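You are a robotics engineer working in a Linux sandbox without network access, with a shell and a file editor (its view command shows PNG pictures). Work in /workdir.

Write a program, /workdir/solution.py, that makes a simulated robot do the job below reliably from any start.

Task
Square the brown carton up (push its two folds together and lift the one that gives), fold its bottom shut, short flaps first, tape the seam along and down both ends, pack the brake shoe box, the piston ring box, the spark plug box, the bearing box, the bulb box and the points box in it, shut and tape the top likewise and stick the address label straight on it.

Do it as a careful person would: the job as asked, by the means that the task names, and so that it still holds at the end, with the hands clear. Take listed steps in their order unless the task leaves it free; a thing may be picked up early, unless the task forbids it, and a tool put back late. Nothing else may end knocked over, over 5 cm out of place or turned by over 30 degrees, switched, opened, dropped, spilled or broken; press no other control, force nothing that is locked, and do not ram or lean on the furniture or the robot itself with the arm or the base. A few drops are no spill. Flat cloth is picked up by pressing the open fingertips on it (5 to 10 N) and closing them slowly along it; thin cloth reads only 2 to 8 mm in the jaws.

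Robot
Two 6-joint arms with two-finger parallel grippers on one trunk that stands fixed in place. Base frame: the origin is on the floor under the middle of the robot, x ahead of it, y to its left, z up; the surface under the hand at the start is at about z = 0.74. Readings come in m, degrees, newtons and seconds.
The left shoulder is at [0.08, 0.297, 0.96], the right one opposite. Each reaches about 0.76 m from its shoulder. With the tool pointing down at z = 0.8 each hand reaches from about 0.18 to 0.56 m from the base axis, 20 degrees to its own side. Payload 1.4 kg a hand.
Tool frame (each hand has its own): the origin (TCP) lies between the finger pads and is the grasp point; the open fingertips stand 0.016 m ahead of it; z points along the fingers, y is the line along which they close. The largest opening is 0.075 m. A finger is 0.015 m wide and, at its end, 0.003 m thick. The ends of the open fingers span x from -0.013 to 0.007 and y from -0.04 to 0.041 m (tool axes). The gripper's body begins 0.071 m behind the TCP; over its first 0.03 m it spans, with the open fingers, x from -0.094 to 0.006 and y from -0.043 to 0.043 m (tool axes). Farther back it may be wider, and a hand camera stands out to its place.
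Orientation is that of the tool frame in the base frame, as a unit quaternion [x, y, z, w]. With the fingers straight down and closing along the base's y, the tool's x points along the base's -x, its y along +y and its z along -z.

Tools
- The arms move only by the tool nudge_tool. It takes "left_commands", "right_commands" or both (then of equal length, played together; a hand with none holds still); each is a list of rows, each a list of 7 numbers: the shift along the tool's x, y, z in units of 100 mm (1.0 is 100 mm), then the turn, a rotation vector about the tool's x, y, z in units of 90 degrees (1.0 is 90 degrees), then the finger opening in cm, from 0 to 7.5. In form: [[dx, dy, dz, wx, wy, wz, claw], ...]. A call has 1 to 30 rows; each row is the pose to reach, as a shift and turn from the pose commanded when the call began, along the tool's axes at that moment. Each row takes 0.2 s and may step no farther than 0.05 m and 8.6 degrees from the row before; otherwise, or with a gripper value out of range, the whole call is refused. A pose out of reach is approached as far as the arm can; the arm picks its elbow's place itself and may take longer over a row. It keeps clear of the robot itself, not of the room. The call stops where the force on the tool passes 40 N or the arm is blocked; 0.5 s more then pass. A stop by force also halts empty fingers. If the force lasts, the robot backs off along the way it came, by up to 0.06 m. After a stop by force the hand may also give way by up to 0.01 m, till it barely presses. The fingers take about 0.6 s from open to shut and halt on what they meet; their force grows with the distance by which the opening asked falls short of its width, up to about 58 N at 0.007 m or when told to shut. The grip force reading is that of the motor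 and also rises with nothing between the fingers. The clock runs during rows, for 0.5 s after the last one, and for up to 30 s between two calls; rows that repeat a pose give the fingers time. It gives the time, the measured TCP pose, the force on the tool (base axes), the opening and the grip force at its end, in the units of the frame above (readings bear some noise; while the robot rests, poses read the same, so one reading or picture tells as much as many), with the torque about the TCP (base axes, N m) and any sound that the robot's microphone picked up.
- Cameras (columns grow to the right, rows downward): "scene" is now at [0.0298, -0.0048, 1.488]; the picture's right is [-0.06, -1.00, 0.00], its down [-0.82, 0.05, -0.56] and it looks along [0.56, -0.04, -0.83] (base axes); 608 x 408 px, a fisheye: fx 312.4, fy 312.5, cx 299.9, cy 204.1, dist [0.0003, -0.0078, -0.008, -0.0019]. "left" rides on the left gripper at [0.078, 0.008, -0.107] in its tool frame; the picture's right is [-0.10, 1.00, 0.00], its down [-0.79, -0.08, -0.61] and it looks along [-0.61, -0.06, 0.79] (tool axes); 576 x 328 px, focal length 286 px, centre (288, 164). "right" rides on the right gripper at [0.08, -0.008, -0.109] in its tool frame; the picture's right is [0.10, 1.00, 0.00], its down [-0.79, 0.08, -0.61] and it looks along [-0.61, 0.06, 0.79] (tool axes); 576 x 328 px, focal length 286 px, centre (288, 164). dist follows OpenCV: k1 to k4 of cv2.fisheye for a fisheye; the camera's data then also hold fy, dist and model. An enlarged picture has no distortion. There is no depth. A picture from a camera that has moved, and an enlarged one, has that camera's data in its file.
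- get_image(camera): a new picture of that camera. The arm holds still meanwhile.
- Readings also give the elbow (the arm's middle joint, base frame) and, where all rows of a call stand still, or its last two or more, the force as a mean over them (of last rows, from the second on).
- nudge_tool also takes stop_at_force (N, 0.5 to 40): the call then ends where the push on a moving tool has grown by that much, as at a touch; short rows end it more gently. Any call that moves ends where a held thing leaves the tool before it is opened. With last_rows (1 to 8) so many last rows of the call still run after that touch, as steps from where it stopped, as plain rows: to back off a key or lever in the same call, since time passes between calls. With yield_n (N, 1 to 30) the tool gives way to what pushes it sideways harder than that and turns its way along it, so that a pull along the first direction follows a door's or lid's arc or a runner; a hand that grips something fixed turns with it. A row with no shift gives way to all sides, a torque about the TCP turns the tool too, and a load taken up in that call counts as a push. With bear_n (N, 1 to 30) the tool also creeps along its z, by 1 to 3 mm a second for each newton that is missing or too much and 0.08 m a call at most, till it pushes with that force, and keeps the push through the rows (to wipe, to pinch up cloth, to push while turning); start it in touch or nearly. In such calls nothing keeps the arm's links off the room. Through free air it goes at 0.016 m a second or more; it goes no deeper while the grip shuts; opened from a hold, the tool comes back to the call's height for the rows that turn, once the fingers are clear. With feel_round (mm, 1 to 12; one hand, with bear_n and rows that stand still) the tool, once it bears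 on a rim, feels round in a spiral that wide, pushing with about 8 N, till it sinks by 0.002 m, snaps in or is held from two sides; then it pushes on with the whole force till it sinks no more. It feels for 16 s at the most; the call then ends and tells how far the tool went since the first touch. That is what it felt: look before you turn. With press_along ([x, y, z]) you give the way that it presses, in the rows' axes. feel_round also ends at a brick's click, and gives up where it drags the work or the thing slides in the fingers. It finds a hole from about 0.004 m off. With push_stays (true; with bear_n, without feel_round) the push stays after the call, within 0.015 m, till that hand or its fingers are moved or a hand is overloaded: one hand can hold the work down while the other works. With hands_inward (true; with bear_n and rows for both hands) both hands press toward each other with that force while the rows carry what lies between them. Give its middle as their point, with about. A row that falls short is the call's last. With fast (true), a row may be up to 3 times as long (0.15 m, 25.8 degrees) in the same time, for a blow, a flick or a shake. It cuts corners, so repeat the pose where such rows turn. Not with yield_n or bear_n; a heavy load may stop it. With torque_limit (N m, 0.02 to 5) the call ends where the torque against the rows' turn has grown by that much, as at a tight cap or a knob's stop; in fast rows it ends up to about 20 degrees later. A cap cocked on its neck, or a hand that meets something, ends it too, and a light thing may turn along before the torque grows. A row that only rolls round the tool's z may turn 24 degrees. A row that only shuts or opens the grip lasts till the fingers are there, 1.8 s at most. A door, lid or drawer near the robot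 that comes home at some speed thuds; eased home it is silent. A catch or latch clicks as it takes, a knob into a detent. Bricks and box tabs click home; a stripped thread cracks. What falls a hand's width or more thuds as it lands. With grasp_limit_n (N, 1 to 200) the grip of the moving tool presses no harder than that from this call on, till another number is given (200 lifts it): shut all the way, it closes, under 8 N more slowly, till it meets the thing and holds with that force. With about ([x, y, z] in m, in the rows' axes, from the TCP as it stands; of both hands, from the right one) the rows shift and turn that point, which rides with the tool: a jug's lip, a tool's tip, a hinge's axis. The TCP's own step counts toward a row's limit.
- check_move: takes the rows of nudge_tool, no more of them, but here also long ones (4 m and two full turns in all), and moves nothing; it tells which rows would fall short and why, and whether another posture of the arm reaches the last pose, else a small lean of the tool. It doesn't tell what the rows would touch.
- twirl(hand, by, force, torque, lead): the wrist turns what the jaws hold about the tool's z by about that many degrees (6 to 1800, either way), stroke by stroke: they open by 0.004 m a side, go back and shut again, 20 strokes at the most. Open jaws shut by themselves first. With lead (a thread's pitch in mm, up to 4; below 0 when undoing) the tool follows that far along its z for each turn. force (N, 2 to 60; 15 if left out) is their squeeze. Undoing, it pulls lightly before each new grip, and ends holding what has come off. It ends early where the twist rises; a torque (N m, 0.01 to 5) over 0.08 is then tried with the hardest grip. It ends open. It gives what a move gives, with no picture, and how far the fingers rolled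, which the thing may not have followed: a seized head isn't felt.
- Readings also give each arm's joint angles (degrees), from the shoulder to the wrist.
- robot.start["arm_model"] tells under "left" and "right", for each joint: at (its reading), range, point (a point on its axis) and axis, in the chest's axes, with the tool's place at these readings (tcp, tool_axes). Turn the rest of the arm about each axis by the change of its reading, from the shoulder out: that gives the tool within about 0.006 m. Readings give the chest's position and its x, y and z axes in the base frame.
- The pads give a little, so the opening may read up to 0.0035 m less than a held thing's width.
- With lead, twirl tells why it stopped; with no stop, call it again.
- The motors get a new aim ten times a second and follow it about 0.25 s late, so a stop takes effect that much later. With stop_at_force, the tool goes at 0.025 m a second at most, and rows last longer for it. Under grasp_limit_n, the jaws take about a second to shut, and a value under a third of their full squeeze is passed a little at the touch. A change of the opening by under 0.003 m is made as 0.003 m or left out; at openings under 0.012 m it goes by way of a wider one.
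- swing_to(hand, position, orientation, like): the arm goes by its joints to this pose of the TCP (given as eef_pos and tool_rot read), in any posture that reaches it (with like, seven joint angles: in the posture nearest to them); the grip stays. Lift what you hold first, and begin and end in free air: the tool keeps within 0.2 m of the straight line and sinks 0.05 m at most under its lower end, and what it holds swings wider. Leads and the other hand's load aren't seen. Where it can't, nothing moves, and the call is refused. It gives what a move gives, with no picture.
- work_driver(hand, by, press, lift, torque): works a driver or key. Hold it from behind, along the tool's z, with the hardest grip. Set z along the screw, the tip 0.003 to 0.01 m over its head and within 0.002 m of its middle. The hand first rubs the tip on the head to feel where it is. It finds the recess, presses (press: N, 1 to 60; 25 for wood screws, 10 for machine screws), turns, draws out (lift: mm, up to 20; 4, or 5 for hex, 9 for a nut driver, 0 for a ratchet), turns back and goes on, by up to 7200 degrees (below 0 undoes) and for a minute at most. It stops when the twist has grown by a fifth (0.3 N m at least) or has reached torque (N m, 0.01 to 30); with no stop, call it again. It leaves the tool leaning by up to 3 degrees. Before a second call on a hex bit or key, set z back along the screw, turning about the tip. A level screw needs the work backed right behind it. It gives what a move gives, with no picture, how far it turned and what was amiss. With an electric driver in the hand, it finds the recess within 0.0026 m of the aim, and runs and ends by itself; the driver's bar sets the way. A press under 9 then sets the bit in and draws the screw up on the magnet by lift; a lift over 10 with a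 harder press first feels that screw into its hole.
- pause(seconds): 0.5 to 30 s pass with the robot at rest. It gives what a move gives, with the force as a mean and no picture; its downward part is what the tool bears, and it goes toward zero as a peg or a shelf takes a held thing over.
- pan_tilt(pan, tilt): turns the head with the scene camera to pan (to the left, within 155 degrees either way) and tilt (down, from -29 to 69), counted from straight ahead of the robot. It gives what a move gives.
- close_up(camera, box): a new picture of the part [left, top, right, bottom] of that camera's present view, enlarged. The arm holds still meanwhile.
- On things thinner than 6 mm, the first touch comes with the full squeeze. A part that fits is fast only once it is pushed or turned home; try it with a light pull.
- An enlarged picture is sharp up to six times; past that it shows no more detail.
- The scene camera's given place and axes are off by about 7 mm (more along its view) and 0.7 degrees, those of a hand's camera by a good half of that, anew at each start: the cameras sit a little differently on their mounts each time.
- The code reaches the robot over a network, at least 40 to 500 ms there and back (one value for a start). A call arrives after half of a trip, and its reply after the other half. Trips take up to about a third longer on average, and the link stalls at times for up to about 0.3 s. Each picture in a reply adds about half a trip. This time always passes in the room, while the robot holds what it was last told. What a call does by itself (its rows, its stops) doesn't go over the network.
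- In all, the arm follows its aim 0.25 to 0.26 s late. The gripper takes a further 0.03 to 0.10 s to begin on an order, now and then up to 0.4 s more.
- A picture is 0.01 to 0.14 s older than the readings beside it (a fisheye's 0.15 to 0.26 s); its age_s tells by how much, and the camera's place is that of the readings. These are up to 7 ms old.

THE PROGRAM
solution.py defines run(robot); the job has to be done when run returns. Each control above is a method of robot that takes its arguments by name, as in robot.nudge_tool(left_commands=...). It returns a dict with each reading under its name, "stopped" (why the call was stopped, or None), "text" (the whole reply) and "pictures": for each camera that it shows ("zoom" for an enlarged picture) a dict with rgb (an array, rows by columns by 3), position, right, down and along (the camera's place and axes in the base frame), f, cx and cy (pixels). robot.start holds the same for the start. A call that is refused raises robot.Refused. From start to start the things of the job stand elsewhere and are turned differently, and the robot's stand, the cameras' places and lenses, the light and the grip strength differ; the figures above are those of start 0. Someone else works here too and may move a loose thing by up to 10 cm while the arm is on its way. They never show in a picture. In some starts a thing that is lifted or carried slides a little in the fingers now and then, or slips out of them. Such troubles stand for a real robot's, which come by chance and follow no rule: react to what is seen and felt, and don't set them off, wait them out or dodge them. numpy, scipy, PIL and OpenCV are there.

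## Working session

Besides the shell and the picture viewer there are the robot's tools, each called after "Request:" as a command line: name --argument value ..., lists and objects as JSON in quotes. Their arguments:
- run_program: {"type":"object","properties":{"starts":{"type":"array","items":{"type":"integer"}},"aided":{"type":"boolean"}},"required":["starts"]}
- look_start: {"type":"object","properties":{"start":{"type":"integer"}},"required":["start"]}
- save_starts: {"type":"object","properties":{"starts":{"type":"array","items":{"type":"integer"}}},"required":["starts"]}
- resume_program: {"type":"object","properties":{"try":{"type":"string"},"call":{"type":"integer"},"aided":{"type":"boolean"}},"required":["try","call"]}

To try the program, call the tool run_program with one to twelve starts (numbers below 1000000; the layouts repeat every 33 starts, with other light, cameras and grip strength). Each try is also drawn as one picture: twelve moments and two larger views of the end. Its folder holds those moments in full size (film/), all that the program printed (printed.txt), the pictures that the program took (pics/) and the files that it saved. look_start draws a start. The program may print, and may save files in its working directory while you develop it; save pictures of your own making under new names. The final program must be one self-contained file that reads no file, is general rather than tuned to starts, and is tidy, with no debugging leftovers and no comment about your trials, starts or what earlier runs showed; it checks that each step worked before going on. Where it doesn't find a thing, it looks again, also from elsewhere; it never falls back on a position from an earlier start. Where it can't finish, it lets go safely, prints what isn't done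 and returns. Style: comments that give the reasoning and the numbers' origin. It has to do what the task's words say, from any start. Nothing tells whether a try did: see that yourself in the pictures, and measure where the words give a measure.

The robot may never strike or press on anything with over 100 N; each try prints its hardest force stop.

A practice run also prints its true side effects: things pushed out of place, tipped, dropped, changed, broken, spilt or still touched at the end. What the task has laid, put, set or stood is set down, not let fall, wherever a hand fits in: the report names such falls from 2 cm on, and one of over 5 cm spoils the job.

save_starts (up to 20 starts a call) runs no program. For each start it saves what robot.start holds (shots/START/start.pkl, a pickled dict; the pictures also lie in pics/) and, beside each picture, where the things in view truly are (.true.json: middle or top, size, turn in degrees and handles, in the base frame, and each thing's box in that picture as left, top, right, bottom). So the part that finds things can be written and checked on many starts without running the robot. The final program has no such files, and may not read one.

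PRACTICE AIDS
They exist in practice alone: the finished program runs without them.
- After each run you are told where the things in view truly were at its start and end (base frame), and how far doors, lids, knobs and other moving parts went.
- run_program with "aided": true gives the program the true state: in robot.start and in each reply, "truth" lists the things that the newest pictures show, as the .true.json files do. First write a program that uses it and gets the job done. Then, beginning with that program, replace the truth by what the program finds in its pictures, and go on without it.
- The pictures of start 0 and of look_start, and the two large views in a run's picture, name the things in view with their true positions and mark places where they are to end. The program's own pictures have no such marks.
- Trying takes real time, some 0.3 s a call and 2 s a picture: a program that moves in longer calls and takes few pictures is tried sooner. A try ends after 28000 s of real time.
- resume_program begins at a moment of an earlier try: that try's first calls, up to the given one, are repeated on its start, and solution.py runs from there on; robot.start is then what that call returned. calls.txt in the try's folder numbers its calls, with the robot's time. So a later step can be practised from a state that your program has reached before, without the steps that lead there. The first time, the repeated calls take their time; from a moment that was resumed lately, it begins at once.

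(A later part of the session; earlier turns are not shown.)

Request:
run_program --starts '[35,37,38,40,43,45]' --aided true

```text
start 35: the program ran to its end; ended at 691 s after 314 calls; force stops 0; side effects: none; picture: runs/090_start35/film.png
truly, at the start (base frame, m): brown carton middle [0.47, -0.02, 0.742], turned -87.0 degrees; brake shoe box middle [0.732, 0.26, 0.758], turned 60.0 degrees; brown carton inside top [0.425, -0.022, 0.818], turned -87.0 degrees; piston ring box middle [0.749, 0.058, 0.749], turned 79.0 degrees; spark plug box middle [0.492, 0.28, 0.753], turned 49.0 degrees; bearing box middle [0.592, 0.182, 0.751], turned -28.0 degrees; bulb box middle [0.473, 0.189, 0.759], turned 166.0 degrees; points box middle [0.681, 0.402, 0.752], turned -51.0 degrees; address label middle [0.767, -0.427, 0.815], turned -77.0 degrees; brown carton back bottom flap middle [0.387, -0.174, 0.751], turned to 0.0 degrees (shut 90.0, open 0.0); brown carton front bottom flap middle [0.381, -0.024, 0.742], turned to 0.0 degrees (shut 90.0, open 0.0); brown carton left bottom flap middle [0.383, 0.011, 0.748], turned to 0.0 degrees (shut 90.0, open 0.0); brown carton back wall middle [0.476, -0.17, 0.751], turned to 178.0 degrees (shut 90.0, open 0.0); brown carton left wall middle [0.468, 0.015, 0.748], turned to 2.0 degrees (shut 90.0, open 0.0); brown carton back top flap middle [0.565, -0.166, 0.751], turned to 0.0 degrees (shut 90.0, open 0.0); brown carton front top flap middle [0.558, -0.016, 0.742], turned to 0.0 degrees (shut 90.0, open 0.0)
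truly, at the end (base frame, m): brown carton middle [0.506, 0.117, 0.742], turned -90.0 degrees; brake shoe box middle [0.732, 0.26, 0.758], turned 60.0 degrees; piston ring box middle [0.749, 0.058, 0.749], turned 79.0 degrees; spark plug box middle [0.399, 0.305, 0.753], turned -3.0 degrees; bearing box middle [0.414, 0.445, 0.751], turned 101.0 degrees; bulb box middle [0.418, 0.377, 0.759], turned -169.0 degrees; points box middle [0.681, 0.402, 0.752], turned -51.0 degrees; address label middle [0.767, -0.427, 0.815], turned -77.0 degrees; red tape gun middle [0.547, -0.355, 0.769], turned 8.0 degrees; brown carton left wall middle [0.506, 0.192, 0.81], turned to 60.2 degrees (shut 90.0, open 0.0); brown carton left bottom flap middle [0.421, 0.191, 0.809], turned to 1.4 degrees (shut 90.0, open 0.0); brown carton left top flap middle [0.591, 0.192, 0.81], turned to 0.0 degrees (shut 90.0, open 0.0); brown carton right wall middle [0.507, -0.031, 0.808], turned to 60.2 degrees (shut 90.0, open 0.0); steel plate middle [0.493, 0.59, 0.753], turned -80.0 degrees; brown carton right bottom flap middle [0.422, -0.032, 0.807], turned to -1.0 degrees (shut 90.0, open 0.0); brown carton back wall middle [0.507, 0.043, 0.876], turned to 119.8 degrees (shut 90.0, open 0.0)
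truly, parts that move: brown carton back bottom flap turns from 90 (shut) to 0 (open) degrees: 0 at the start, 0 to 2 on the way, 1.6 at the end; brown carton front bottom flap turns from 90 (shut) to 0 (open) degrees: 0 at the start, 0 to 0.9 on the way, 0.9 at the end; brown carton left bottom flap turns from 90 (shut) to 0 (open) degrees: 0 at the start, 0 to 2.2 on the way, 1.4 at the end; brown carton back wall turns from 90 (shut) to 0 (open) degrees: 178 at the start, 45 to 178 on the way, 119.8 at the end; brown carton left wall turns from 90 (shut) to 0 (open) degrees: 2 at the start, 2 to 135 on the way, 60.2 at the end; brown carton back top flap turns from 90 (shut) to 0 (open) degrees: 0 at the start, 0 to 0.1 on the way, 0.1 at the end; brown carton front top flap turns from 90 (shut) to 0 (open) degrees: 0 at the start, 0 to 0 on the way, 0 at the end; brown carton left top flap turns from 90 (shut) to 0 (open) degrees: 0 at the start, 0 to 0 on the way, 0 at the end
a short flap has not stayed down; trying again
a short flap has not stayed down; trying again
a short flap has not stayed down; trying again
Stopped: a short flap has not stayed down. Not done: folding the short bottom flaps, folding the long bottom flaps, taping the bottom, laying the carton down, standing it upright, packing the boxes, folding the short top flaps, folding the long top flaps, taping the top, sticking on the label, putting the tape gun back
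calls 314 t 690.9 real 577

start 37: the program ran to its end; ended at 495 s after 238 calls; force stops 0; side effects: pk bulb on the floor; pk points on the floor; picture: runs/090_start37/film.png
truly, at the start (base frame, m): brake shoe box middle [0.725, 0.493, 0.758], turned 98.0 degrees; brown carton inside top [0.483, 0.155, 0.818], turned -90.0 degrees; piston ring box middle [0.717, 0.002, 0.749], turned 22.0 degrees; spark plug box middle [0.578, 0.334, 0.753], turned 83.0 degrees; bearing box middle [0.688, 0.346, 0.751], turned -96.0 degrees; bulb box middle [0.42, 0.503, 0.759], turned -20.0 degrees; points box middle [0.414, 0.425, 0.752], turned 125.0 degrees; address label middle [0.643, -0.325, 0.815], turned -90.0 degrees; brown carton left bottom flap middle [0.443, 0.19, 0.748], turned to 0.0 degrees (shut 90.0, open 0.0); brown carton back bottom flap middle [0.439, 0.005, 0.751], turned to 0.0 degrees (shut 90.0, open 0.0); brown carton front bottom flap middle [0.439, 0.155, 0.742], turned to 0.0 degrees (shut 90.0, open 0.0); brown carton right bottom flap middle [0.443, -0.03, 0.744], turned to -0.0 degrees (shut 90.0, open 0.0); brown carton left wall middle [0.528, 0.19, 0.748], turned to 2.0 degrees (shut 90.0, open 0.0); brown carton back wall middle [0.528, 0.005, 0.751], turned to 178.0 degrees (shut 90.0, open 0.0); brown carton left top flap middle [0.613, 0.19, 0.748], turned to 0.0 degrees (shut 90.0, open 0.0); brown carton front top flap middle [0.617, 0.155, 0.742], turned to 0.0 degrees (shut 90.0, open 0.0)
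truly, at the end (base frame, m): brown carton middle [0.449, 0.103, 0.742], turned -76.0 degrees; brake shoe box middle [0.725, 0.493, 0.758], turned 98.0 degrees; brown carton inside top [0.406, 0.092, 0.818], turned -76.0 degrees; piston ring box middle [0.717, 0.002, 0.749], turned 22.0 degrees; spark plug box middle [0.519, 0.493, 0.753], turned 14.0 degrees; bearing box middle [0.688, 0.346, 0.751], turned -96.0 degrees; bulb box middle [-0.031, 0.332, 0.019], turned 2.0 degrees; points box middle [0.238, 0.539, 0.012], turned 91.0 degrees; address label middle [0.643, -0.325, 0.815], turned -90.0 degrees; red tape gun middle [0.512, -0.194, 0.769], turned 5.0 degrees; brown carton left top flap middle [0.513, 0.196, 0.81], turned to 0.0 degrees (shut 90.0, open 0.0); brown carton left wall middle [0.431, 0.176, 0.81], turned to 60.8 degrees (shut 90.0, open 0.0); label feeder middle [0.669, -0.325, 0.777], turned -90.0 degrees; brown carton right bottom flap middle [0.403, -0.061, 0.808], turned to 0.4 degrees (shut 90.0, open 0.0); brown carton back bottom flap middle [0.381, 0.01, 0.876], turned to 0.3 degrees (shut 90.0, open 0.0); brown carton right wall middle [0.485, -0.041, 0.808], turned to 60.8 degrees (shut 90.0, open 0.0)
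truly, parts that move: brown carton left bottom flap turns from 90 (shut) to 0 (open) degrees: 0 at the start, -0.2 to 0 on the way, -0.1 at the end; brown carton back bottom flap turns from 90 (shut) to 0 (open) degrees: 0 at the start, 0 to 0.3 on the way, 0.3 at the end; brown carton front bottom flap turns from 90 (shut) to 0 (open) degrees: 0 at the start, 0 to 0.9 on the way, 0.7 at the end; brown carton right bottom flap turns from 90 (shut) to 0 (open) degrees: -0 at the start, -0 to 0.5 on the way, 0.4 at the end; brown carton left wall turns from 90 (shut) to 0 (open) degrees: 2 at the start, 2 to 135 on the way, 60.8 at the end; brown carton back wall turns from 90 (shut) to 0 (open) degrees: 178 at the start, 45 to 178 on the way, 110 at the end; brown carton left top flap turns from 90 (shut) to 0 (open) degrees: 0 at the start, 0 to 0 on the way, 0 at the end; brown carton front top flap turns from 90 (shut) to 0 (open) degrees: 0 at the start, 0 to 0.9 on the way, 0.9 at the end
the carton stands where the hands can't take it; trying again
the carton has not turned over; trying again
the carton stands where the hands can't take it; trying again
Stopped: the carton has not turned over. Not done: standing it on its top, folding the short bottom flaps, folding the long bottom flaps, taping the bottom, laying the carton down, standing it upright, packing the boxes, folding the short top flaps, folding the long top flaps, taping the top, sticking on the label, putting the tape gun back
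calls 238 t 495.2 real 439

start 38: the program ran to its end; ended at 504 s after 272 calls; force stops 0; side effects: none; picture: runs/090_start38/film.png
truly, at the start (base frame, m): brake shoe box middle [0.629, 0.398, 0.758], turned 78.0 degrees; brown carton inside top [0.438, 0.046, 0.818], turned -111.0 degrees; piston ring box middle [0.698, 0.112, 0.749], turned 132.0 degrees; spark plug box middle [0.458, 0.372, 0.753], turned 19.0 degrees; bearing box middle [0.36, 0.402, 0.751], turned -19.0 degrees; bulb box middle [0.34, 0.277, 0.759], turned -109.0 degrees; points box middle [0.635, 0.245, 0.752], turned 132.0 degrees; address label middle [0.598, -0.497, 0.815], turned -92.0 degrees; brown carton back bottom flap middle [0.343, -0.079, 0.751], turned to 0.0 degrees (shut 90.0, open 0.0); brown carton front bottom flap middle [0.397, 0.061, 0.742], turned to 0.0 degrees (shut 90.0, open 0.0); brown carton back wall middle [0.426, -0.11, 0.751], turned to 178.0 degrees (shut 90.0, open 0.0); brown carton left bottom flap middle [0.413, 0.093, 0.748], turned to 0.0 degrees (shut 90.0, open 0.0); brown carton left wall middle [0.492, 0.062, 0.748], turned to 2.0 degrees (shut 90.0, open 0.0); brown carton back top flap middle [0.509, -0.142, 0.751], turned to 0.0 degrees (shut 90.0, open 0.0); brown carton front top flap middle [0.562, -0.002, 0.742], turned to 0.0 degrees (shut 90.0, open 0.0); brown carton left top flap middle [0.571, 0.032, 0.748], turned to 0.0 degrees (shut 90.0, open 0.0)
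truly, at the end (base frame, m): brown carton middle [0.443, 0.059, 0.742], turned -76.0 degrees; brake shoe box middle [0.629, 0.398, 0.758], turned 78.0 degrees; brown carton inside top [0.4, 0.048, 0.818], turned -76.0 degrees; piston ring box middle [0.365, 0.318, 0.749], turned 103.0 degrees; spark plug box middle [0.458, 0.372, 0.753], turned 19.0 degrees; bearing box middle [0.36, 0.402, 0.751], turned -19.0 degrees; bulb box middle [0.434, 0.45, 0.759], turned -153.0 degrees; points box middle [0.629, 0.248, 0.752], turned 132.0 degrees; address label middle [0.598, -0.497, 0.815], turned -92.0 degrees; red tape gun middle [0.493, -0.323, 0.769], turned 1.0 degrees; brown carton back wall middle [0.46, -0.008, 0.879], turned to 117.4 degrees (shut 90.0, open 0.0); brown carton back bottom flap middle [0.375, -0.03, 0.872], turned to 10.2 degrees (shut 90.0, open 0.0); brown carton right bottom flap middle [0.397, -0.105, 0.809], turned to -2.2 degrees (shut 90.0, open 0.0); brown carton left top flap middle [0.506, 0.155, 0.811], turned to -0.0 degrees (shut 90.0, open 0.0); brown carton back top flap middle [0.546, 0.014, 0.878], turned to 1.6 degrees (shut 90.0, open 0.0); brown carton right top flap middle [0.561, -0.062, 0.809], turned to -0.0 degrees (shut 90.0, open 0.0)
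truly, parts that move: brown carton back bottom flap turns from 90 (shut) to 0 (open) degrees: 0 at the start, 0 to 22.8 on the way, 10.2 at the end; brown carton front bottom flap turns from 90 (shut) to 0 (open) degrees: 0 at the start, 0 to 0.4 on the way, 0.4 at the end; brown carton back wall turns from 90 (shut) to 0 (open) degrees: 178 at the start, 45 to 178 on the way, 117.4 at the end; brown carton left bottom flap turns from 90 (shut) to 0 (open) degrees: 0 at the start, 0 to 0.9 on the way, 0.9 at the end; brown carton left wall turns from 90 (shut) to 0 (open) degrees: 2 at the start, 2 to 135 on the way, 62.6 at the end; brown carton back top flap turns from 90 (shut) to 0 (open) degrees: 0 at the start, 0 to 3.8 on the way, 1.6 at the end; brown carton front top flap turns from 90 (shut) to 0 (open) degrees: 0 at the start, 0 to 1 on the way, 1 at the end; brown carton left top flap turns from 90 (shut) to 0 (open) degrees: 0 at the start, 0 to 0 on the way, -0 at the end
the carton is not to be seen; trying again
the carton is not to be seen; trying again
the carton is not to be seen; trying again
Stopped: the carton is not to be seen. Not done: folding the long bottom flaps, taping the bottom, laying the carton down, standing it upright, packing the boxes, folding the short top flaps, folding the long top flaps, taping the top, sticking on the label, putting the tape gun back
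calls 272 t 504.0 real 460

start 40: the program ran to its end; ended at 394 s after 219 calls; force stops 0; side effects: pk carton right is still touched; pk carton back is still touched; picture: runs/090_start40/film.png
truly, at the start (base frame, m): brown carton middle [0.491, -0.001, 0.742], turned -92.0 degrees; brake shoe box middle [0.67, 0.36, 0.758], turned 144.0 degrees; brown carton inside top [0.446, 0.0, 0.818], turned -92.0 degrees; piston ring box middle [0.435, 0.284, 0.749], turned 30.0 degrees; spark plug box middle [0.415, 0.168, 0.753], turned -40.0 degrees; bearing box middle [0.543, 0.404, 0.751], turned 94.0 degrees; bulb box middle [0.456, 0.389, 0.759], turned -78.0 degrees; points box middle [0.672, 0.2, 0.752], turned -51.0 degrees; address label middle [0.652, -0.493, 0.815], turned -95.0 degrees; brown carton left bottom flap middle [0.407, 0.037, 0.748], turned to 0.0 degrees (shut 90.0, open 0.0); brown carton back bottom flap middle [0.398, -0.148, 0.751], turned to 0.0 degrees (shut 90.0, open 0.0); brown carton front bottom flap middle [0.402, 0.002, 0.742], turned to 0.0 degrees (shut 90.0, open 0.0); brown carton left wall middle [0.492, 0.034, 0.748], turned to 2.0 degrees (shut 90.0, open 0.0); brown carton back wall middle [0.486, -0.151, 0.751], turned to 178.0 degrees (shut 90.0, open 0.0); brown carton left top flap middle [0.576, 0.032, 0.748], turned to 0.0 degrees (shut 90.0, open 0.0); brown carton front top flap middle [0.579, -0.003, 0.742], turned to 0.0 degrees (shut 90.0, open 0.0)
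truly, at the end (base frame, m): brown carton middle [0.412, 0.137, 0.742], turned -62.0 degrees; brake shoe box middle [0.67, 0.36, 0.758], turned 144.0 degrees; brown carton inside top [0.372, 0.116, 0.818], turned -62.0 degrees; piston ring box middle [0.395, 0.377, 0.749], turned 9.0 degrees; spark plug box middle [0.403, 0.467, 0.753], turned 29.0 degrees; bearing box middle [0.543, 0.404, 0.751], turned 94.0 degrees; bulb box middle [0.456, 0.389, 0.759], turned -78.0 degrees; points box middle [0.393, 0.329, 0.752], turned -171.0 degrees; address label middle [0.652, -0.493, 0.815], turned -95.0 degrees; brown carton left wall middle [0.335, 0.283, 0.795], turned to 135.0 degrees (shut 90.0, open 0.0); brown carton right wall middle [0.438, 0.086, 0.798], turned to 135.0 degrees (shut 90.0, open 0.0); brown carton left bottom flap middle [0.26, 0.243, 0.795], turned to -0.0 degrees (shut 90.0, open 0.0); brown carton left top flap middle [0.411, 0.322, 0.795], turned to 0.1 degrees (shut 90.0, open 0.0); brown carton right bottom flap middle [0.363, 0.046, 0.798], turned to -0.0 degrees (shut 90.0, open 0.0); brown carton right top flap middle [0.514, 0.125, 0.798], turned to -0.0 degrees (shut 90.0, open 0.0); brown carton back wall middle [0.362, 0.231, 0.851], turned to 45.0 degrees (shut 90.0, open 0.0)
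truly, parts that move: brown carton left bottom flap turns from 90 (shut) to 0 (open) degrees: 0 at the start, 0 to 0 on the way, -0 at the end; brown carton back bottom flap turns from 90 (shut) to 0 (open) degrees: 0 at the start, 0 to 0.2 on the way, 0.2 at the end; brown carton front bottom flap turns from 90 (shut) to 0 (open) degrees: 0 at the start, 0 to 0.2 on the way, 0.2 at the end; brown carton left wall turns from 90 (shut) to 0 (open) degrees: 2 at the start, 2 to 135 on the way, 135 at the end; brown carton back wall turns from 90 (shut) to 0 (open) degrees: 178 at the start, 45 to 178 on the way, 45 at the end; brown carton left top flap turns from 90 (shut) to 0 (open) degrees: 0 at the start, 0 to 0.1 on the way, 0.1 at the end; brown carton front top flap turns from 90 (shut) to 0 (open) degrees: 0 at the start, 0 to 1.3 on the way, 1.3 at the end; brown carton back top flap turns from 90 (shut) to 0 (open) degrees: 0 at the start, 0 to 2.6 on the way, 1.6 at the end
the carton has not turned over; trying again
the carton has not turned over; trying again
a pose was out of reach; trying again
Stopped: a pose was out of reach. Not done: standing it on its top, folding the short bottom flaps, folding the long bottom flaps, taping the bottom, laying the carton down, standing it upright, packing the boxes, folding the short top flaps, folding the long top flaps, taping the top, sticking on the label, putting the tape gun back
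calls 219 t 393.6 real 356

start 43: the program ran to its end; ended at 495 s after 251 calls; force stops 0; side effects: none; picture: runs/090_start43/film.png
truly, at the start (base frame, m): brown carton middle [0.464, 0.086, 0.742], turned -99.0 degrees; brake shoe box middle [0.387, 0.326, 0.758], turned -57.0 degrees; brown carton inside top [0.42, 0.093, 0.818], turned -99.0 degrees; piston ring box middle [0.558, 0.271, 0.749], turned 4.0 degrees; spark plug box middle [0.695, 0.276, 0.753], turned -90.0 degrees; bearing box middle [0.673, 0.413, 0.751], turned 94.0 degrees; bulb box middle [0.442, 0.528, 0.759], turned 35.0 degrees; points box middle [0.514, 0.413, 0.752], turned -67.0 degrees; address label middle [0.692, -0.375, 0.815], turned -90.0 degrees; brown carton back bottom flap middle [0.354, -0.048, 0.751], turned to 0.0 degrees (shut 90.0, open 0.0); brown carton left bottom flap middle [0.386, 0.134, 0.748], turned to 0.0 degrees (shut 90.0, open 0.0); brown carton back wall middle [0.442, -0.062, 0.751], turned to 178.0 degrees (shut 90.0, open 0.0); brown carton left wall middle [0.47, 0.121, 0.748], turned to 2.0 degrees (shut 90.0, open 0.0); brown carton front bottom flap middle [0.377, 0.1, 0.742], turned to 0.0 degrees (shut 90.0, open 0.0); brown carton back top flap middle [0.529, -0.075, 0.751], turned to 0.0 degrees (shut 90.0, open 0.0); brown carton left top flap middle [0.554, 0.108, 0.748], turned to 0.0 degrees (shut 90.0, open 0.0)
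truly, at the end (base frame, m): brown carton middle [0.386, 0.118, 0.742], turned -75.0 degrees; brake shoe box middle [0.397, 0.408, 0.758], turned 27.0 degrees; brown carton inside top [0.343, 0.107, 0.818], turned -75.0 degrees; piston ring box middle [0.37, 0.459, 0.749], turned -147.0 degrees; spark plug box middle [0.695, 0.276, 0.753], turned -90.0 degrees; bearing box middle [0.673, 0.413, 0.751], turned 94.0 degrees; bulb box middle [0.442, 0.528, 0.759], turned 35.0 degrees; points box middle [0.505, 0.434, 0.752], turned 18.0 degrees; address label middle [0.692, -0.375, 0.815], turned -90.0 degrees; brown carton back top flap middle [0.47, 0.147, 0.894], turned to 1.6 degrees (shut 90.0, open 0.0); brown carton left top flap middle [0.439, 0.251, 0.819], turned to 0.4 degrees (shut 90.0, open 0.0); red tape gun middle [0.501, -0.255, 0.769], turned -6.0 degrees; brown carton back wall middle [0.384, 0.124, 0.895], turned to 87.7 degrees (shut 90.0, open 0.0); brown carton left wall middle [0.356, 0.229, 0.819], turned to 92.3 degrees (shut 90.0, open 0.0); brown carton left bottom flap middle [0.274, 0.208, 0.819], turned to 0.0 degrees (shut 90.0, open 0.0); brown carton back bottom flap middle [0.299, 0.102, 0.895], turned to 0.3 degrees (shut 90.0, open 0.0)
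truly, parts that move: brown carton back bottom flap turns from 90 (shut) to 0 (open) degrees: 0 at the start, 0 to 0.3 on the way, 0.3 at the end; brown carton left bottom flap turns from 90 (shut) to 0 (open) degrees: 0 at the start, 0 to 0 on the way, 0 at the end; brown carton back wall turns from 90 (shut) to 0 (open) degrees: 178 at the start, 45 to 178 on the way, 87.7 at the end; brown carton left wall turns from 90 (shut) to 0 (open) degrees: 2 at the start, 2 to 135 on the way, 92.3 at the end; brown carton front bottom flap turns from 90 (shut) to 0 (open) degrees: 0 at the start, 0 to 0 on the way, 0 at the end; brown carton back top flap turns from 90 (shut) to 0 (open) degrees: 0 at the start, 0 to 7.2 on the way, 1.6 at the end; brown carton left top flap turns from 90 (shut) to 0 (open) degrees: 0 at the start, 0 to 0.4 on the way, 0.4 at the end; brown carton front top flap turns from 90 (shut) to 0 (open) degrees: 0 at the start, 0 to 0 on the way, 0 at the end
the carton has not turned over; trying again
the carton has not turned over; trying again
the carton stands where the hands can't take it; trying again
Stopped: the carton has not turned over. Not done: standing it on its top, folding the short bottom flaps, folding the long bottom flaps, taping the bottom, laying the carton down, standing it upright, packing the boxes, folding the short top flaps, folding the long top flaps, taping the top, sticking on the label, putting the tape gun back
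calls 251 t 494.9 real 415

start 45: the program ran to its end; ended at 641 s after 301 calls; force stops 0; side effects: none; picture: runs/090_start45/film.png
truly, at the start (base frame, m): brake shoe box middle [0.701, 0.342, 0.758], turned -92.0 degrees; brown carton inside top [0.457, 0.102, 0.818], turned -110.0 degrees; piston ring box middle [0.329, 0.297, 0.749], turned 8.0 degrees; spark plug box middle [0.437, 0.347, 0.753], turned -145.0 degrees; bearing box middle [0.548, 0.272, 0.751], turned -22.0 degrees; bulb box middle [0.441, 0.262, 0.759], turned -177.0 degrees; points box middle [0.664, 0.02, 0.752], turned -126.0 degrees; address label middle [0.586, -0.444, 0.815], turned -97.0 degrees; brown carton back bottom flap middle [0.365, -0.024, 0.751], turned to 0.0 degrees (shut 90.0, open 0.0); brown carton left bottom flap middle [0.431, 0.149, 0.748], turned to 0.0 degrees (shut 90.0, open 0.0); brown carton back wall middle [0.448, -0.054, 0.751], turned to 178.0 degrees (shut 90.0, open 0.0); brown carton front bottom flap middle [0.416, 0.117, 0.742], turned to 0.0 degrees (shut 90.0, open 0.0); brown carton left wall middle [0.511, 0.12, 0.748], turned to 2.0 degrees (shut 90.0, open 0.0); brown carton back top flap middle [0.532, -0.085, 0.751], turned to 0.0 degrees (shut 90.0, open 0.0); brown carton left top flap middle [0.591, 0.09, 0.748], turned to 0.0 degrees (shut 90.0, open 0.0); red tape gun middle [0.499, -0.273, 0.769], turned 6.0 degrees
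truly, at the end (base frame, m): brake shoe box middle [0.701, 0.342, 0.758], turned -92.0 degrees; brown carton inside top [0.35, 0.099, 0.818], turned -76.0 degrees; piston ring box middle [0.426, 0.417, 0.749], turned -77.0 degrees; spark plug box middle [0.352, 0.347, 0.753], turned 163.0 degrees; bearing box middle [0.502, 0.423, 0.751], turned 13.0 degrees; bulb box middle [0.381, 0.501, 0.759], turned -152.0 degrees; points box middle [0.497, 0.494, 0.752], turned 14.0 degrees; address label middle [0.586, -0.444, 0.815], turned -97.0 degrees; brown carton left top flap middle [0.448, 0.241, 0.819], turned to 0.4 degrees (shut 90.0, open 0.0); brown carton back top flap middle [0.478, 0.136, 0.894], turned to 1.5 degrees (shut 90.0, open 0.0); red tape gun middle [0.499, -0.273, 0.769], turned 6.0 degrees; brown carton left wall middle [0.365, 0.22, 0.819], turned to 91.8 degrees (shut 90.0, open 0.0); brown carton back wall middle [0.392, 0.114, 0.895], turned to 88.2 degrees (shut 90.0, open 0.0); label feeder middle [0.612, -0.448, 0.777], turned -97.0 degrees; brown carton left bottom flap middle [0.283, 0.2, 0.819], turned to 0.0 degrees (shut 90.0, open 0.0); brown carton back bottom flap middle [0.306, 0.093, 0.895], turned to 0.4 degrees (shut 90.0, open 0.0)
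truly, parts that move: brown carton back bottom flap turns from 90 (shut) to 0 (open) degrees: 0 at the start, 0 to 0.4 on the way, 0.4 at the end; brown carton left bottom flap turns from 90 (shut) to 0 (open) degrees: 0 at the start, 0 to 0 on the way, 0 at the end; brown carton back wall turns from 90 (shut) to 0 (open) degrees: 178 at the start, 45 to 178 on the way, 88.2 at the end; brown carton front bottom flap turns from 90 (shut) to 0 (open) degrees: 0 at the start, 0 to 0.5 on the way, 0.5 at the end; brown carton left wall turns from 90 (shut) to 0 (open) degrees: 2 at the start, 2 to 135 on the way, 91.8 at the end; brown carton back top flap turns from 90 (shut) to 0 (open) degrees: 0 at the start, 0 to 5.9 on the way, 1.5 at the end; brown carton left top flap turns from 90 (shut) to 0 (open) degrees: 0 at the start, 0 to 0.4 on the way, 0.4 at the end; brown carton front top flap turns from 90 (shut) to 0 (open) degrees: 0 at the start, 0 to 1.3 on the way, 1.3 at the end
the carton has not turned over; trying again
the carton has not turned over; trying again
the carton has not turned over; trying again
Stopped: the carton has not turned over. Not done: standing it on its top, folding the short bottom flaps, folding the long bottom flaps, taping the bottom, laying the carton down, standing it upright, packing the boxes, folding the short top flaps, folding the long top flaps, taping the top, sticking on the label, putting the tape gun back
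calls 301 t 641.0 real 504
```

```bash
cd /workdir && cat dev/tu; cat dev/l; grep -n "=====\|PRINT" runs/090_start43/log.txt | head -20; cat dev/mk.py | head -60
```

```text
#!/bin/bash
# tumble summary
for r in "$@"; do grep -v TRUE /workdir/runs/$r/log.txt | sed 's/\[ */[/g; s/  */ /g' | awk -v r=$r '/> tumble/{f=1; s=r" @"$1; next} f&&/F4/{match($0,/ t[0-9]+ /); a=substr($0,RSTART,RLENGTH); match($0,/rw=[0-9]*/); s=s a substr($0,RSTART,RLENGTH)";"} f&&/carton/&&s~/;/{match($0,/T\[.*rw=[0-9]*/); print s, "=>", substr($0,RSTART,RLENGTH); f=0}' | sed 's/[a-z]*f=[-0-9]* //g' | cut -c1-170; done
#!/bin/bash
# l RUN [FROMCALL [TOCALL]]: compact log
d=$(ls -d /workdir/runs/$1*|head -1); awk -v a=${2:-0} -v b=${3:-99999} '$1>=a && $1<=b' $d/log.txt | sed 's/(the readings are from.*//; s/ rw=.*//; s/ [flrb]bf=[0-9]*//g; s/ o0\.[0-9]//g; s/  */ /g; s/\[ /[/g; s/ \]/]/g' | if [ -z "$T" ]; then sed 's/| T.*//'; else cat; fi | cut -c1-${W:-170}
1:  0    0.0 ===== 0 looking over the table real 0
43: 65   98.2 ===== 1 making room real 100
121:141  250.2 ===== 2 squaring the carton real 223
145:166  319.1 ===== 3 standing it on its top real 282
163:185  354.5 PRINT the carton has not turned over; trying again
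165:188  359.2 ===== 3 standing it on its top real 313
182:206  393.8 PRINT the carton has not turned over; trying again
184:209  398.4 ===== 3 standing it on its top real 342
196:220  420.9 PRINT the carton stands where the hands can't take it; trying again
198:223  425.8 ===== 3 standing it on its top real 362
220:248  490.3 PRINT Stopped: the carton has not turned over. Not done: standing it on its top, folding the short bottom flaps, folding the long bottom flaps, taping the bottom, laying the carton down, standing it upright, packing the boxes, folding the short top flaps, folding the long top flaps, taping the top, sticking on the label, putting the tape gun back
"""mk.py [last|+n] [run:first ...]: build solution.py with the wrapper; 'final' builds it plain"""
import os,sys,glob,pickle,zlib,base64
src=''.join(open(f).read() for f in sorted(glob.glob('/workdir/src/[a-w]_*.py'))); a=sys.argv[1:]
if a[:1]!=['final']:
    last=a[0] if a else '99'; sts={}
    for x in a[1:]:
        run,first=x.split(':'); first=int(first); d=sorted(glob.glob(f'/workdir/runs/{run}*'))[0]
        ck=pickle.load(open(f'{d}/ck{first:02d}.pkl','rb'))
        t=[float(l.split()[1]) for l in open(d+'/log.txt') if f'===== {first} ' in l][0]
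        sts[t]=(first,first+int(last) if last[0]=='+' else int(last),base64.b64encode(zlib.compress(pickle.dumps(ck))).decode()); print(os.path.basename(d),'resume at call',ck[0])
    if os.environ.get('X'): src+=open(os.environ['X']).read()
    src+=f'\nTRACE={os.environ.get("TRACE","").split()}\nFIRST,LAST,TRIES,STATES=0,{int(last)},{os.environ.get("TR",0)},{sts!r}\n'+open('/workdir/dev/wrap.py').read()
open('/workdir/solution.py','w').write(src); compile(src,'s','exec')
```

```bash
cd /workdir && T=1 W=260 dev/l 090_start43 166 186; T=1 W=260 dev/l 090_start38 1 400 | grep -A12 "> tumble" | head -14; grep -n "def tumble" -A32 old/src14a/h_carton.py
```

```text
166 319.1 carton Tube [0.429 0.071 -1. 88.] T[0.429 0.066 0.742] y-1 t0
166 319.1 ===== 3 standing it on its top real 282
167 319.1 carton Tube [0.431 0.071 -0.75 88.] T[0.429 0.066 0.742] y-1 t0
168 319.1 carton Tube [0.429 0.071 -1. 88.] T[0.429 0.066 0.742] y-1 t0
168 319.1 > tumble
169 319.1 carton Tube [0.429 0.071 -1. 88.] T[0.429 0.066 0.742] y-1 t0
171 327.1 l [0.415 0.215 0.837] e[-1 1 -2] r1 o60.5 r [0.412 -0.073 0.839] e[0 -1 0] r1 | T[0.429 0.066 0.742] y-1 t0
172 328.3 l [0.415 0.213 0.837] e[-2 -1 -2] r1 o60.5 r [0.411 -0.073 0.837] e[-1 0 -1] r0 | T[0.429 0.066 0.742] y-1 t0
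173 329.5 l [0.415 0.213 0.837] e[-2 -1 -2] r1 o60.5 r [0.411 -0.072 0.838] e[-1 0 -1] r0 | T[0.429 0.066 0.742] y-1 t0
174 330.6 l [0.416 0.213 0.837] e[-1 -1 -1] r1 o60.5 r [0.411 -0.072 0.838] e[-1 0 -1] r0 | T[0.429 0.066 0.742] y-1 t0
175 330.6 carton Tube [0.429 0.071 -1. 88.] T[0.429 0.066 0.742] y-1 t0
176 332.5 l [0.42 0.194 0.845] e[3 -2 7] r1 o60.5 r [0.407 -0.055 0.837] e[-5 -1 -2] r0 | T[0.429 0.066 0.742] y-1 t0
177 333.7 l [0.417 0.195 0.839] e[0 -1 1] r0 o60.5 r [0.413 -0.053 0.841] e[0 1 3] r1 | T[0.429 0.066 0.742] y-1 t0
178 334.9 l [0.417 0.195 0.839] e[0 -1 1] r0 o60.5 r [0.412 -0.054 0.838] e[-1 1 -1] r0 | T[0.429 0.066 0.742] y-1 t0
179 337.1 l [0.415 0.188 0.841] e[-2 0 2] r1 F6 o60.5 r [0.413 -0.044 0.84] e[1 2 1] r1 F6 | T[0.43 0.069 0.742] y-1 t0
181 344.9 l [0.411 0.136 0.915] e[2 -14 14] r5 F6 o60.5 r [0.443 -0.059 0.914] e[-6 21 13] r4 F6 | T[0.406 0.095 0.742] y10 t0
182 346.9 l [0.415 0.127 0.91] e[6 -23 33] r10 F6 o60.2 r [0.448 -0.06 0.894] e[-1 19 16] r4 F6 | T[0.407 0.095 0.742] y10 t1
183 349.1 l [0.405 0.18 0.917] e[3 -12 25] r7 o60.2 r [0.462 -0.118 0.885] e[5 2 -7] r0 | T[0.407 0.096 0.742] y10 t0
185 354.5 carton Tube [0.409 0.109 6.75 88.] T[0.408 0.103 0.742] y7 t0
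185 354.5 PRINT the carton has not turned over; trying again
186 356.8 l [0.479 0.417 1.136] e[0 0 1] r0 o60.5 r [0.502 -0.298 1.123] e[0 1 -1] r0 | T[0.408 0.103 0.742] y7 t0
174 319.3 > tumble
175 319.3 carton Tube [0.431 0.057 0. 89.5] T[0.441 0.003 0.742] y4 t0
177 326.0 l [0.415 0.202 0.84] e[0 0 1] r1 o59.7 r [0.417 -0.086 0.838] e[1 -1 0] r1 
178 326.0 carton Tube [0.429 0.057 0. 89.5] T[0.441 0.003 0.742] y4 t0
179 327.8 l [0.415 0.183 0.841] e[0 -1 2] r0 o59.7 r [0.411 -0.068 0.837] e[-5 -1 -2] r0 
180 329.0 l [0.415 0.183 0.838] e[-1 -1 -1] r0 o59.7 r [0.415 -0.067 0.839] e[0 0 1] r1 
181 331.1 l [0.415 0.174 0.84] e[-1 -1 1] r1 F6 o59.7 r [0.416 -0.056 0.839] e[0 2 1] r1 F6 
183 338.9 l [0.411 0.132 0.918] e[2 -18 16] r5 F6 o59.7 r [0.441 -0.056 0.914] e[-8 23 12] r4 F6 
184 340.9 l [0.414 0.124 0.913] e[5 -26 35] r9 F6 o59.4 r [0.45 -0.056 0.894] e[0 23 16] r5 F6 
185 343.1 l [0.41 0.172 0.92] e[8 -20 28] r8 o59.4 r [0.462 -0.116 0.885] e[5 5 -7] r1 
187 348.5 carton Carton [0.366 0.095 2.75 0.188 -25. 18.75 -23.75 11.25] T[0.419 0.093 0.742] y3 t0
187 348.5 ===== 4 folding the short bottom flaps real 307
187 348.5 > fold_short_flaps
183:def tumble(bench, result):
184-    """Lift the carton between the fingertips of both hands, by its short walls, turn it a quarter
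185-    turn away from the robot and set it down. A squeeze of over 4 N would fold an open one up."""
186-    rig, start = bench.rig, bench.see_carton()
187-    heights = vec(middle(start)[2], middle(result)[2]) - TABLE
188-
189-    def goal(side, t, gap, force=0, lift=0.0):
190-        axes = rot(Z, lerp(start.yaw, result.yaw, t))
191-        height = TABLE + lift + heights @ vec(cos(90 * t), sin(90 * t))  # of its lowest edge: lift
192-        centre = lerp(middle(start), middle(result), t) * FLAT + height * Z
193-        # Held high and near, the hands stay above the boxes, and its weight helps the turn.
194-        tip = centre + axes @ rot(Y, 90 * t) @ vec(-0.025, side * (LONG + gap), -0.002 * side)
195-        hand = rot(Y, 50 * t - 45) @ rot(X, -48 * side) @ DOWN @ rot(Z, -20 * side)
196-        return Goal(tip, axes @ hand, 0, axes @ vec(0, -side * force, force / 8))
197-
198-    bench.approach({arm: goal(arm.side, 0, 0.03) for arm in bench.arms})
199-    rig.move(both(bench, goal, [(0, 0.012)]), step=0.008)
200-    rig.settle(*bench.arms, within=0.002)
201-    rig.move(both(bench, goal, [(0, 0.003), (0, 0.003, 4)]), step=0.008, hold=2)
202-    rig.move(both(bench, goal, [(t, 0.003, 4, 0.02) for t in np.linspace(0, 1, 10)]),
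203-             step=0.008, turn=3.5, hold=1)
204-    for arm in bench.arms:
205-        arm.correct([X, Z])
206-    rig.move(both(bench, goal, [(1, 0.003, 4, -0.004)]), step=0.006, hold=2)
207-    rig.move(both(bench, goal, [(1, 0.003), (1, 0.045, 0, 0.01)]), step=0.012)
208-    bench.carton = result
209-    bench.rest()
210-    if type(bench.see_carton(result, start)) is not type(result):
211-        raise Trouble("the carton has not turned over")
212-
213-
214-def stand_on_top(bench):
215-    """From lying to standing on the edges of its top flaps."""
```

```bash
cd /workdir/dev && cat wrap.py
```

```text
# ================================================================ development wrapper
import pickle, base64, zlib, time, traceback
np.set_printoptions(precision=3, suppress=True, linewidth=220)
class D: trace = False; n = 0; t = 0; truth = {}; fresh = {}; log = open('log.txt', 'w', buffering=1); views = []; rec = open('eyes.pkl', 'wb'); bench = None; last = None
def note(*a): print('%3d %6.1f' % (D.n, D.t), *a, file=D.log)
def freeze(o):
    if isinstance(o, Arm) and freeze.deep: return ('@arm', o.name)
    if type(o).__name__ in ('Goal', 'Load', 'Block', 'Tube', 'Carton', 'Gun'): return ('@', type(o).__name__, freeze(vars(o)))
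    if isinstance(o, dict): return {k: freeze(v) for k, v in o.items()}
    if isinstance(o, (list, tuple)): return [freeze(v) for v in o]
    return o
freeze.deep = True
def thaw(o):
    if isinstance(o, tuple) and o[0] == '@': return globals()[o[1]](**thaw(o[2]))
    if isinstance(o, dict): return {k: thaw(v) for k, v in o.items()}
    if isinstance(o, list): return [thaw(v) for v in o]
    return o
def parts_of(b): return {'bench': b, 'eyes': b.eyes, 'left': b.left, 'right': b.right}
def snapshot(b): return {k: freeze({n: v for n, v in vars(o).items() if n not in ('rig', 'eyes', 'left', 'right', 'arms', 'head')}) for k, o in parts_of(b).items()}
class Proxy:
    def __init__(s, r): s.r = r; s.start = r.start; s.Refused = r.Refused
    def __getattr__(s, name):
        def call(**k):
            rep = getattr(s.r, name)(**k)
            if name == 'check_move': return rep
            D.n += 1; D.t = rep.get('t', D.t); D.last = rep
            D.fresh = {t['name']: t for t in rep.get('truth') or []}; D.truth.update(D.fresh)
            x = [l for l in rep['text'].split('\n') if l.startswith(('heard', 'stopped')) or 'reach' in l]
            if rep['stopped'] or x: note('   !', rep['stopped'] or '', *[l[:150] for l in x])
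            return rep
        return call
def true_carton():
    T = D.truth; t = T.get('brown carton')
    if not t: return ''
    o = 'T%s y%d t%d' % (np.array(t['centre']), wrap(t['yaw'] + 90 - 45, 180) + 45, t['tilt'])
    if t['tilt'] > 80:
        y = t['yaw'] + 90; c = vec(*t['centre']) + heading(y) * SHORT; o = 'T%s y%d t%d' % (c, wrap(y - 45, 180) + 45, t['tilt'])
    return o + ' ' + ' '.join(''.join(w[0] for w in n.split()[2:]) + '=%.0f' % v['now'] for n, v in sorted(T.items()) if n.startswith('brown carton') and 'now' in v and abs(v['now']) > 3 and (n.endswith('flap') or 'right' in n))
def true_roller(rig):
    T = D.truth; g = D.fresh.get('red tape gun')
    if not (g and rig.right.load and rig.right.load.name == GUN): return ''
    if 'brown carton' not in T: return ''
    a = vec(*T['brown carton']['centre']); u = heading(T['brown carton']['yaw'])
    if 'brown carton back wall' in D.fresh and 'brown carton' in D.fresh: D.across = vec(*T['brown carton back wall']['centre']) - a
    b = a + getattr(D, 'across', 0)
    if u[0] > 0: u = -u
    mid = (a + b) / 2 + Z * WALL / 2; c = vec(*g['centre']); v = vec(*g['handles'][0]) - c
    lean = np.degrees(np.arctan2(v @ u, v[2]) - np.arctan2(0.016, 0.094))
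    along = (c - mid) @ u + 0.05 * cos(lean) - 0.1415 * sin(lean); up = (c - mid)[2] - 0.05 * sin(lean) - 0.1415 * cos(lean)
    if not hasattr(D, 'mid0') or D.mid0 is None: D.mid0 = mid
    return 'ROLLER %.0f,%.0f/%.0f m%.0f' % (along * 1e3, up * 1e3, lean, (mid - D.mid0) @ u * 1e3)
def overlay(v, parts, name):
    im = cv2.resize(v.picture['rgb'], v.shape[::-1], interpolation=cv2.INTER_AREA)[..., ::-1].copy()
    im[v.hidden] = im[v.hidden] // 2 + np.uint8([60, 0, 0])
    for p in parts: cv2.drawContours(im, cv2.findContours(v.draw([p]), 0, 1)[0], -1, (0, 255, 0))
    cv2.imwrite('o%03d_%s.jpg' % (D.n, name), im)
def watch(cls, name, after):
    f = getattr(cls, name)
    def g(s, *a, **k):
        D.views = []; r = f(s, *a, **k)
        try:
            after(s, r, *a)
            pickle.dump(dict(n=D.n, name=name, args=freeze(a), result=freeze(r) if name != 'fingertip' else None, views=[v[:2] for v in D.views], state=snapshot(D.bench), truth=dict(D.truth)), D.rec); D.rec.flush()
        except Exception: note(traceback.format_exc())
        return r
    setattr(cls, name, g)
_view = Eyes.view
def view(s, *a, **k):
    v = _view(s, *a, **k); D.views.append((int(v.picture['rgb'].sum()), np.packbits(v.hidden), v)); return v
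Eyes.view = view
def a_carton(s, r, g, *a):
    note('carton', r and '%s %s' % (type(r).__name__, r.numbers().round(3)), true_carton()); overlay(D.views[-1][2], (r or g[0]).parts(), 'carton')
def err(r, n, turn=0, period=180):
    t = D.truth.get(n)
    if not r or not t: return r and (r.centre, round(yaw_of(r)))
    c = r.origin if isinstance(r, Gun) else r.centre
    return '%s y%.0f err %s %.0f%s' % (c, yaw_of(r), ((c - t['centre']) * 1e3).round(), wrap(yaw_of(r) - t['yaw'] - turn, period), ' tilt %d' % t['tilt'] if t['tilt'] else '')
def a_box(s, r, n, g, c): note(n, err(r, n, 0, 90)); (r or overlay(D.views[-1][2], g.parts(), 'box'))
def a_gun(s, r, *a): note('gun', err(r, 'red tape gun', 0, 360)); overlay(D.views[-1][2], r.parts() if r else [], 'gun')
def a_label(s, r, *a): note('label', err(r, 'address label', 90)); overlay(D.views[-1][2], r.parts() if r else [], 'label')
def world(arm, g): return Gun(arm.tip + arm.axes @ g.origin, arm.axes @ g.axes)
def a_held(s, r, arm, h):
    t = D.fresh.get('red tape gun'); w = world(arm, r or h)
    c = D.bench.carton; e = ''
    if t:
        o = vec(*t['centre']); v = (vec(*t['handles'][0]) - o) @ c.axes; lean = np.degrees(np.arctan2(v[1], v[2]) - np.arctan2(0.016, 0.094))
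        true = o + c.axes @ vec(-v[0] * 1.5, 0.05 * cos(lean) - 0.1415 * sin(lean), -0.05 * sin(lean) - 0.1415 * cos(lean))
        e = '%s %.0f %.0f' % (((w.at(Gun.ROLLER) - true) @ c.axes * 1e3).round(), lean, np.degrees(v[0] / 0.095))
    note('held gun', bool(r), ((w.at(Gun.ROLLER) - world(arm, h).at(Gun.ROLLER)) @ c.axes * 1e3).round(), e)
    overlay(D.views[-1][2], [w.band()], 'held')
watch(Eyes, 'carton', a_carton); watch(Eyes, 'box', a_box); watch(Eyes, 'gun', a_gun); watch(Eyes, 'label', a_label); watch(Eyes, 'held_gun', a_held)
watch(Eyes, 'fingertip', lambda s, r, arm: note('tip', arm.name, arm.tip, r and ((r[1] - r[0].project(arm.tip)) / r[0].scale(arm.tip) * 1e3).round(1)))
_move = Rig.move
def move(s, paths, *a, **k):
    first = next(iter(paths.values()))
    if D.trace and isinstance(first, list):
        for i in range(len(first)): move(s, {arm: p[i] for arm, p in paths.items()}, *a, **{**k, 'hold': k.get('hold', 0) * (i == len(first) - 1)})
        return
    try: _move(s, paths, *a, **k)
    finally:
        note('    ', *['%s %s e%s r%.0f%s o%.1f' % (arm.name[0], arm.contact(), ((arm.contact() - arm.contact(arm.aim)) * 1e3).round().astype(int), norm(turn_between(arm.axes, arm.aim.axes)), ' F%.0f' % norm(arm.aim.push) if arm.aim.push.any() else '', arm.opening * 1e3) for arm in paths], '| ' + true_carton() if 'brown carton' in D.fresh else '')
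        if D.trace:
            f = D.last; s.read(s.robot.get_image(camera='scene')); note('          ', true_roller(s), true_carton(), 'f', *[f.get(a.name + '_wrist_force') for a in paths], *['%s=%s' % (n[13:15], v['centre']) for n, v in sorted(D.fresh.items()) if n.endswith(('left wall', 'right wall'))])
Rig.move = move
_print = print
def print(*a, **k):
    if 'file' not in k: note('PRINT', *a)
    _print(*a, **k)
def traced(name):
    f = globals()[name]
    def g(*a, **k):
        D.mid0 = None; note('>', name, *[x for x in a[1:] if isinstance(x, (str, bool))]); D.trace, was = name in TRACE, D.trace
        try: return f(*a, **k)
        finally: D.trace = was
    globals()[name] = g
for _n in 'calibrate shift_box carry_box turn_box take_box pack_box drag_flat fold_short_flaps lift_fold lay_label slide_stroke start_fold tumble break_long_flaps press_long_flaps take_gun move_gun lay_tape take_label'.split(): traced(_n)
if TRIES:
    _att=Bench.attempt
    Bench.attempt=lambda s,a,*x,**k:_att(s,a,*x,tries=TRIES)
def staged(k, what, step):
    def g(b):
        if k < FIRST: return
        pickle.dump((D.n, snapshot(b)), open('ck%02d.pkl' % k, 'ab'))
        if k >= LAST: raise SystemExit
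        note('=====', k, what, 'real %.0f' % (time.time() - T0))
        if k == 1: note('mount', b.eyes.mount * [1e3, 1e3, 1e3, 1, 1, 1], [(a.offsets, a.shift * 1e3) for a in b.arms], b.eyes.edge, b.eyes.wall, b.spot, [(f.centre[:2], f.half[:2]) for f in b.fixtures[1:]])
        return globals().get(step.__name__, step)(b)
    return what, g
T0 = time.time(); STEPS = tuple(staged(k, *s) for k, s in enumerate(STEPS))
_init = Bench.__init__
def init(s, robot):
    _init(s, robot); D.bench = s
    if STATES:
        global FIRST, LAST
        FIRST, LAST, STATE = STATES[min(STATES, key=lambda t: abs(t - robot.start['t']))]; D.t = robot.start['t']
        D.n, st = pickle.loads(zlib.decompress(base64.b64decode(STATE)))
        for k, o in parts_of(s).items(): vars(o).update(thaw(st[k]))
        s.eyes.pan = None; s.eyes.turn(0)
Bench.__init__ = init
_run = run
def run(robot):
    try: _run(Proxy(robot))
    except SystemExit: pass
    finally:
        with suppress(Exception):
            for n, t in sorted(D.truth.items()): note('TRUE', n, *[t.get(k) for k in ('centre', 'yaw', 'tilt', 'now') if k in t])
        note('END real %.0f' % (time.time() - T0)); _print('calls', D.n, 't', D.t, 'real %.0f' % (time.time() - T0))
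```

```bash
cd /workdir/dev && TR=1 TRACE=tumble python mk.py +1 090_start43:3
```

```text
090_start43 resume at call 166
```

Request:
resume_program --try "090_start43" --call 166 --aided true

```text
start 43: the program ran to its end; ended at 378 s after 56 calls; force stops 0; side effects: none; picture: runs/091_start43/film.png
truly, at the start (base frame, m): brown carton middle [0.464, 0.086, 0.742], turned -99.0 degrees; brake shoe box middle [0.387, 0.326, 0.758], turned -57.0 degrees; brown carton inside top [0.42, 0.093, 0.818], turned -99.0 degrees; piston ring box middle [0.558, 0.271, 0.749], turned 4.0 degrees; spark plug box middle [0.695, 0.276, 0.753], turned -90.0 degrees; bearing box middle [0.673, 0.413, 0.751], turned 94.0 degrees; bulb box middle [0.442, 0.528, 0.759], turned 35.0 degrees; points box middle [0.514, 0.413, 0.752], turned -67.0 degrees; address label middle [0.692, -0.375, 0.815], turned -90.0 degrees; brown carton back bottom flap middle [0.354, -0.048, 0.751], turned to 0.0 degrees (shut 90.0, open 0.0); brown carton left bottom flap middle [0.386, 0.134, 0.748], turned to 0.0 degrees (shut 90.0, open 0.0); brown carton back wall middle [0.442, -0.062, 0.751], turned to 178.0 degrees (shut 90.0, open 0.0); brown carton left wall middle [0.47, 0.121, 0.748], turned to 2.0 degrees (shut 90.0, open 0.0); brown carton front bottom flap middle [0.377, 0.1, 0.742], turned to 0.0 degrees (shut 90.0, open 0.0); brown carton back top flap middle [0.529, -0.075, 0.751], turned to 0.0 degrees (shut 90.0, open 0.0); brown carton left top flap middle [0.554, 0.108, 0.748], turned to 0.0 degrees (shut 90.0, open 0.0)
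truly, at the end (base frame, m): brown carton middle [0.409, 0.099, 0.742], turned -82.0 degrees; brake shoe box middle [0.398, 0.403, 0.758], turned 31.0 degrees; brown carton inside top [0.364, 0.093, 0.818], turned -82.0 degrees; piston ring box middle [0.37, 0.459, 0.749], turned -147.0 degrees; spark plug box middle [0.695, 0.276, 0.753], turned -90.0 degrees; bearing box middle [0.673, 0.413, 0.751], turned 94.0 degrees; bulb box middle [0.442, 0.528, 0.759], turned 35.0 degrees; points box middle [0.505, 0.434, 0.752], turned 18.0 degrees; address label middle [0.692, -0.375, 0.815], turned -90.0 degrees; red tape gun middle [0.501, -0.255, 0.769], turned -6.0 degrees; brown carton left top flap middle [0.477, 0.224, 0.819], turned to 0.0 degrees (shut 90.0, open 0.0); brown carton back top flap middle [0.496, 0.116, 0.895], turned to 0.1 degrees (shut 90.0, open 0.0); brown carton left wall middle [0.393, 0.212, 0.819], turned to 91.9 degrees (shut 90.0, open 0.0); brown carton back wall middle [0.408, 0.104, 0.895], turned to 88.1 degrees (shut 90.0, open 0.0); brown carton left bottom flap middle [0.309, 0.201, 0.819], turned to 0.0 degrees (shut 90.0, open 0.0); brown carton back bottom flap middle [0.32, 0.092, 0.895], turned to 0.1 degrees (shut 90.0, open 0.0)
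truly, parts that move: brown carton back bottom flap turns from 90 (shut) to 0 (open) degrees: 0 at the start, 0 to 0.1 on the way, 0.1 at the end; brown carton left bottom flap turns from 90 (shut) to 0 (open) degrees: 0 at the start, 0 to 0 on the way, 0 at the end; brown carton back wall turns from 90 (shut) to 0 (open) degrees: 178 at the start, 45 to 178 on the way, 88.1 at the end; brown carton left wall turns from 90 (shut) to 0 (open) degrees: 2 at the start, 2 to 135 on the way, 91.9 at the end; brown carton front bottom flap turns from 90 (shut) to 0 (open) degrees: 0 at the start, 0 to 0 on the way, 0 at the end; brown carton back top flap turns from 90 (shut) to 0 (open) degrees: 0 at the start, 0 to 0.1 on the way, 0.1 at the end; brown carton left top flap turns from 90 (shut) to 0 (open) degrees: 0 at the start, 0 to 0 on the way, 0 at the end; brown carton front top flap turns from 90 (shut) to 0 (open) degrees: 0 at the start, 0 to 0 on the way, 0 at the end
Stopped: the carton has not turned over. Not done: standing it on its top, folding the short bottom flaps, folding the long bottom flaps, taping the bottom, laying the carton down, standing it upright, packing the boxes, folding the short top flaps, folding the long top flaps, taping the top, sticking on the label, putting the tape gun back
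calls 222 t 378.2 real 273
```

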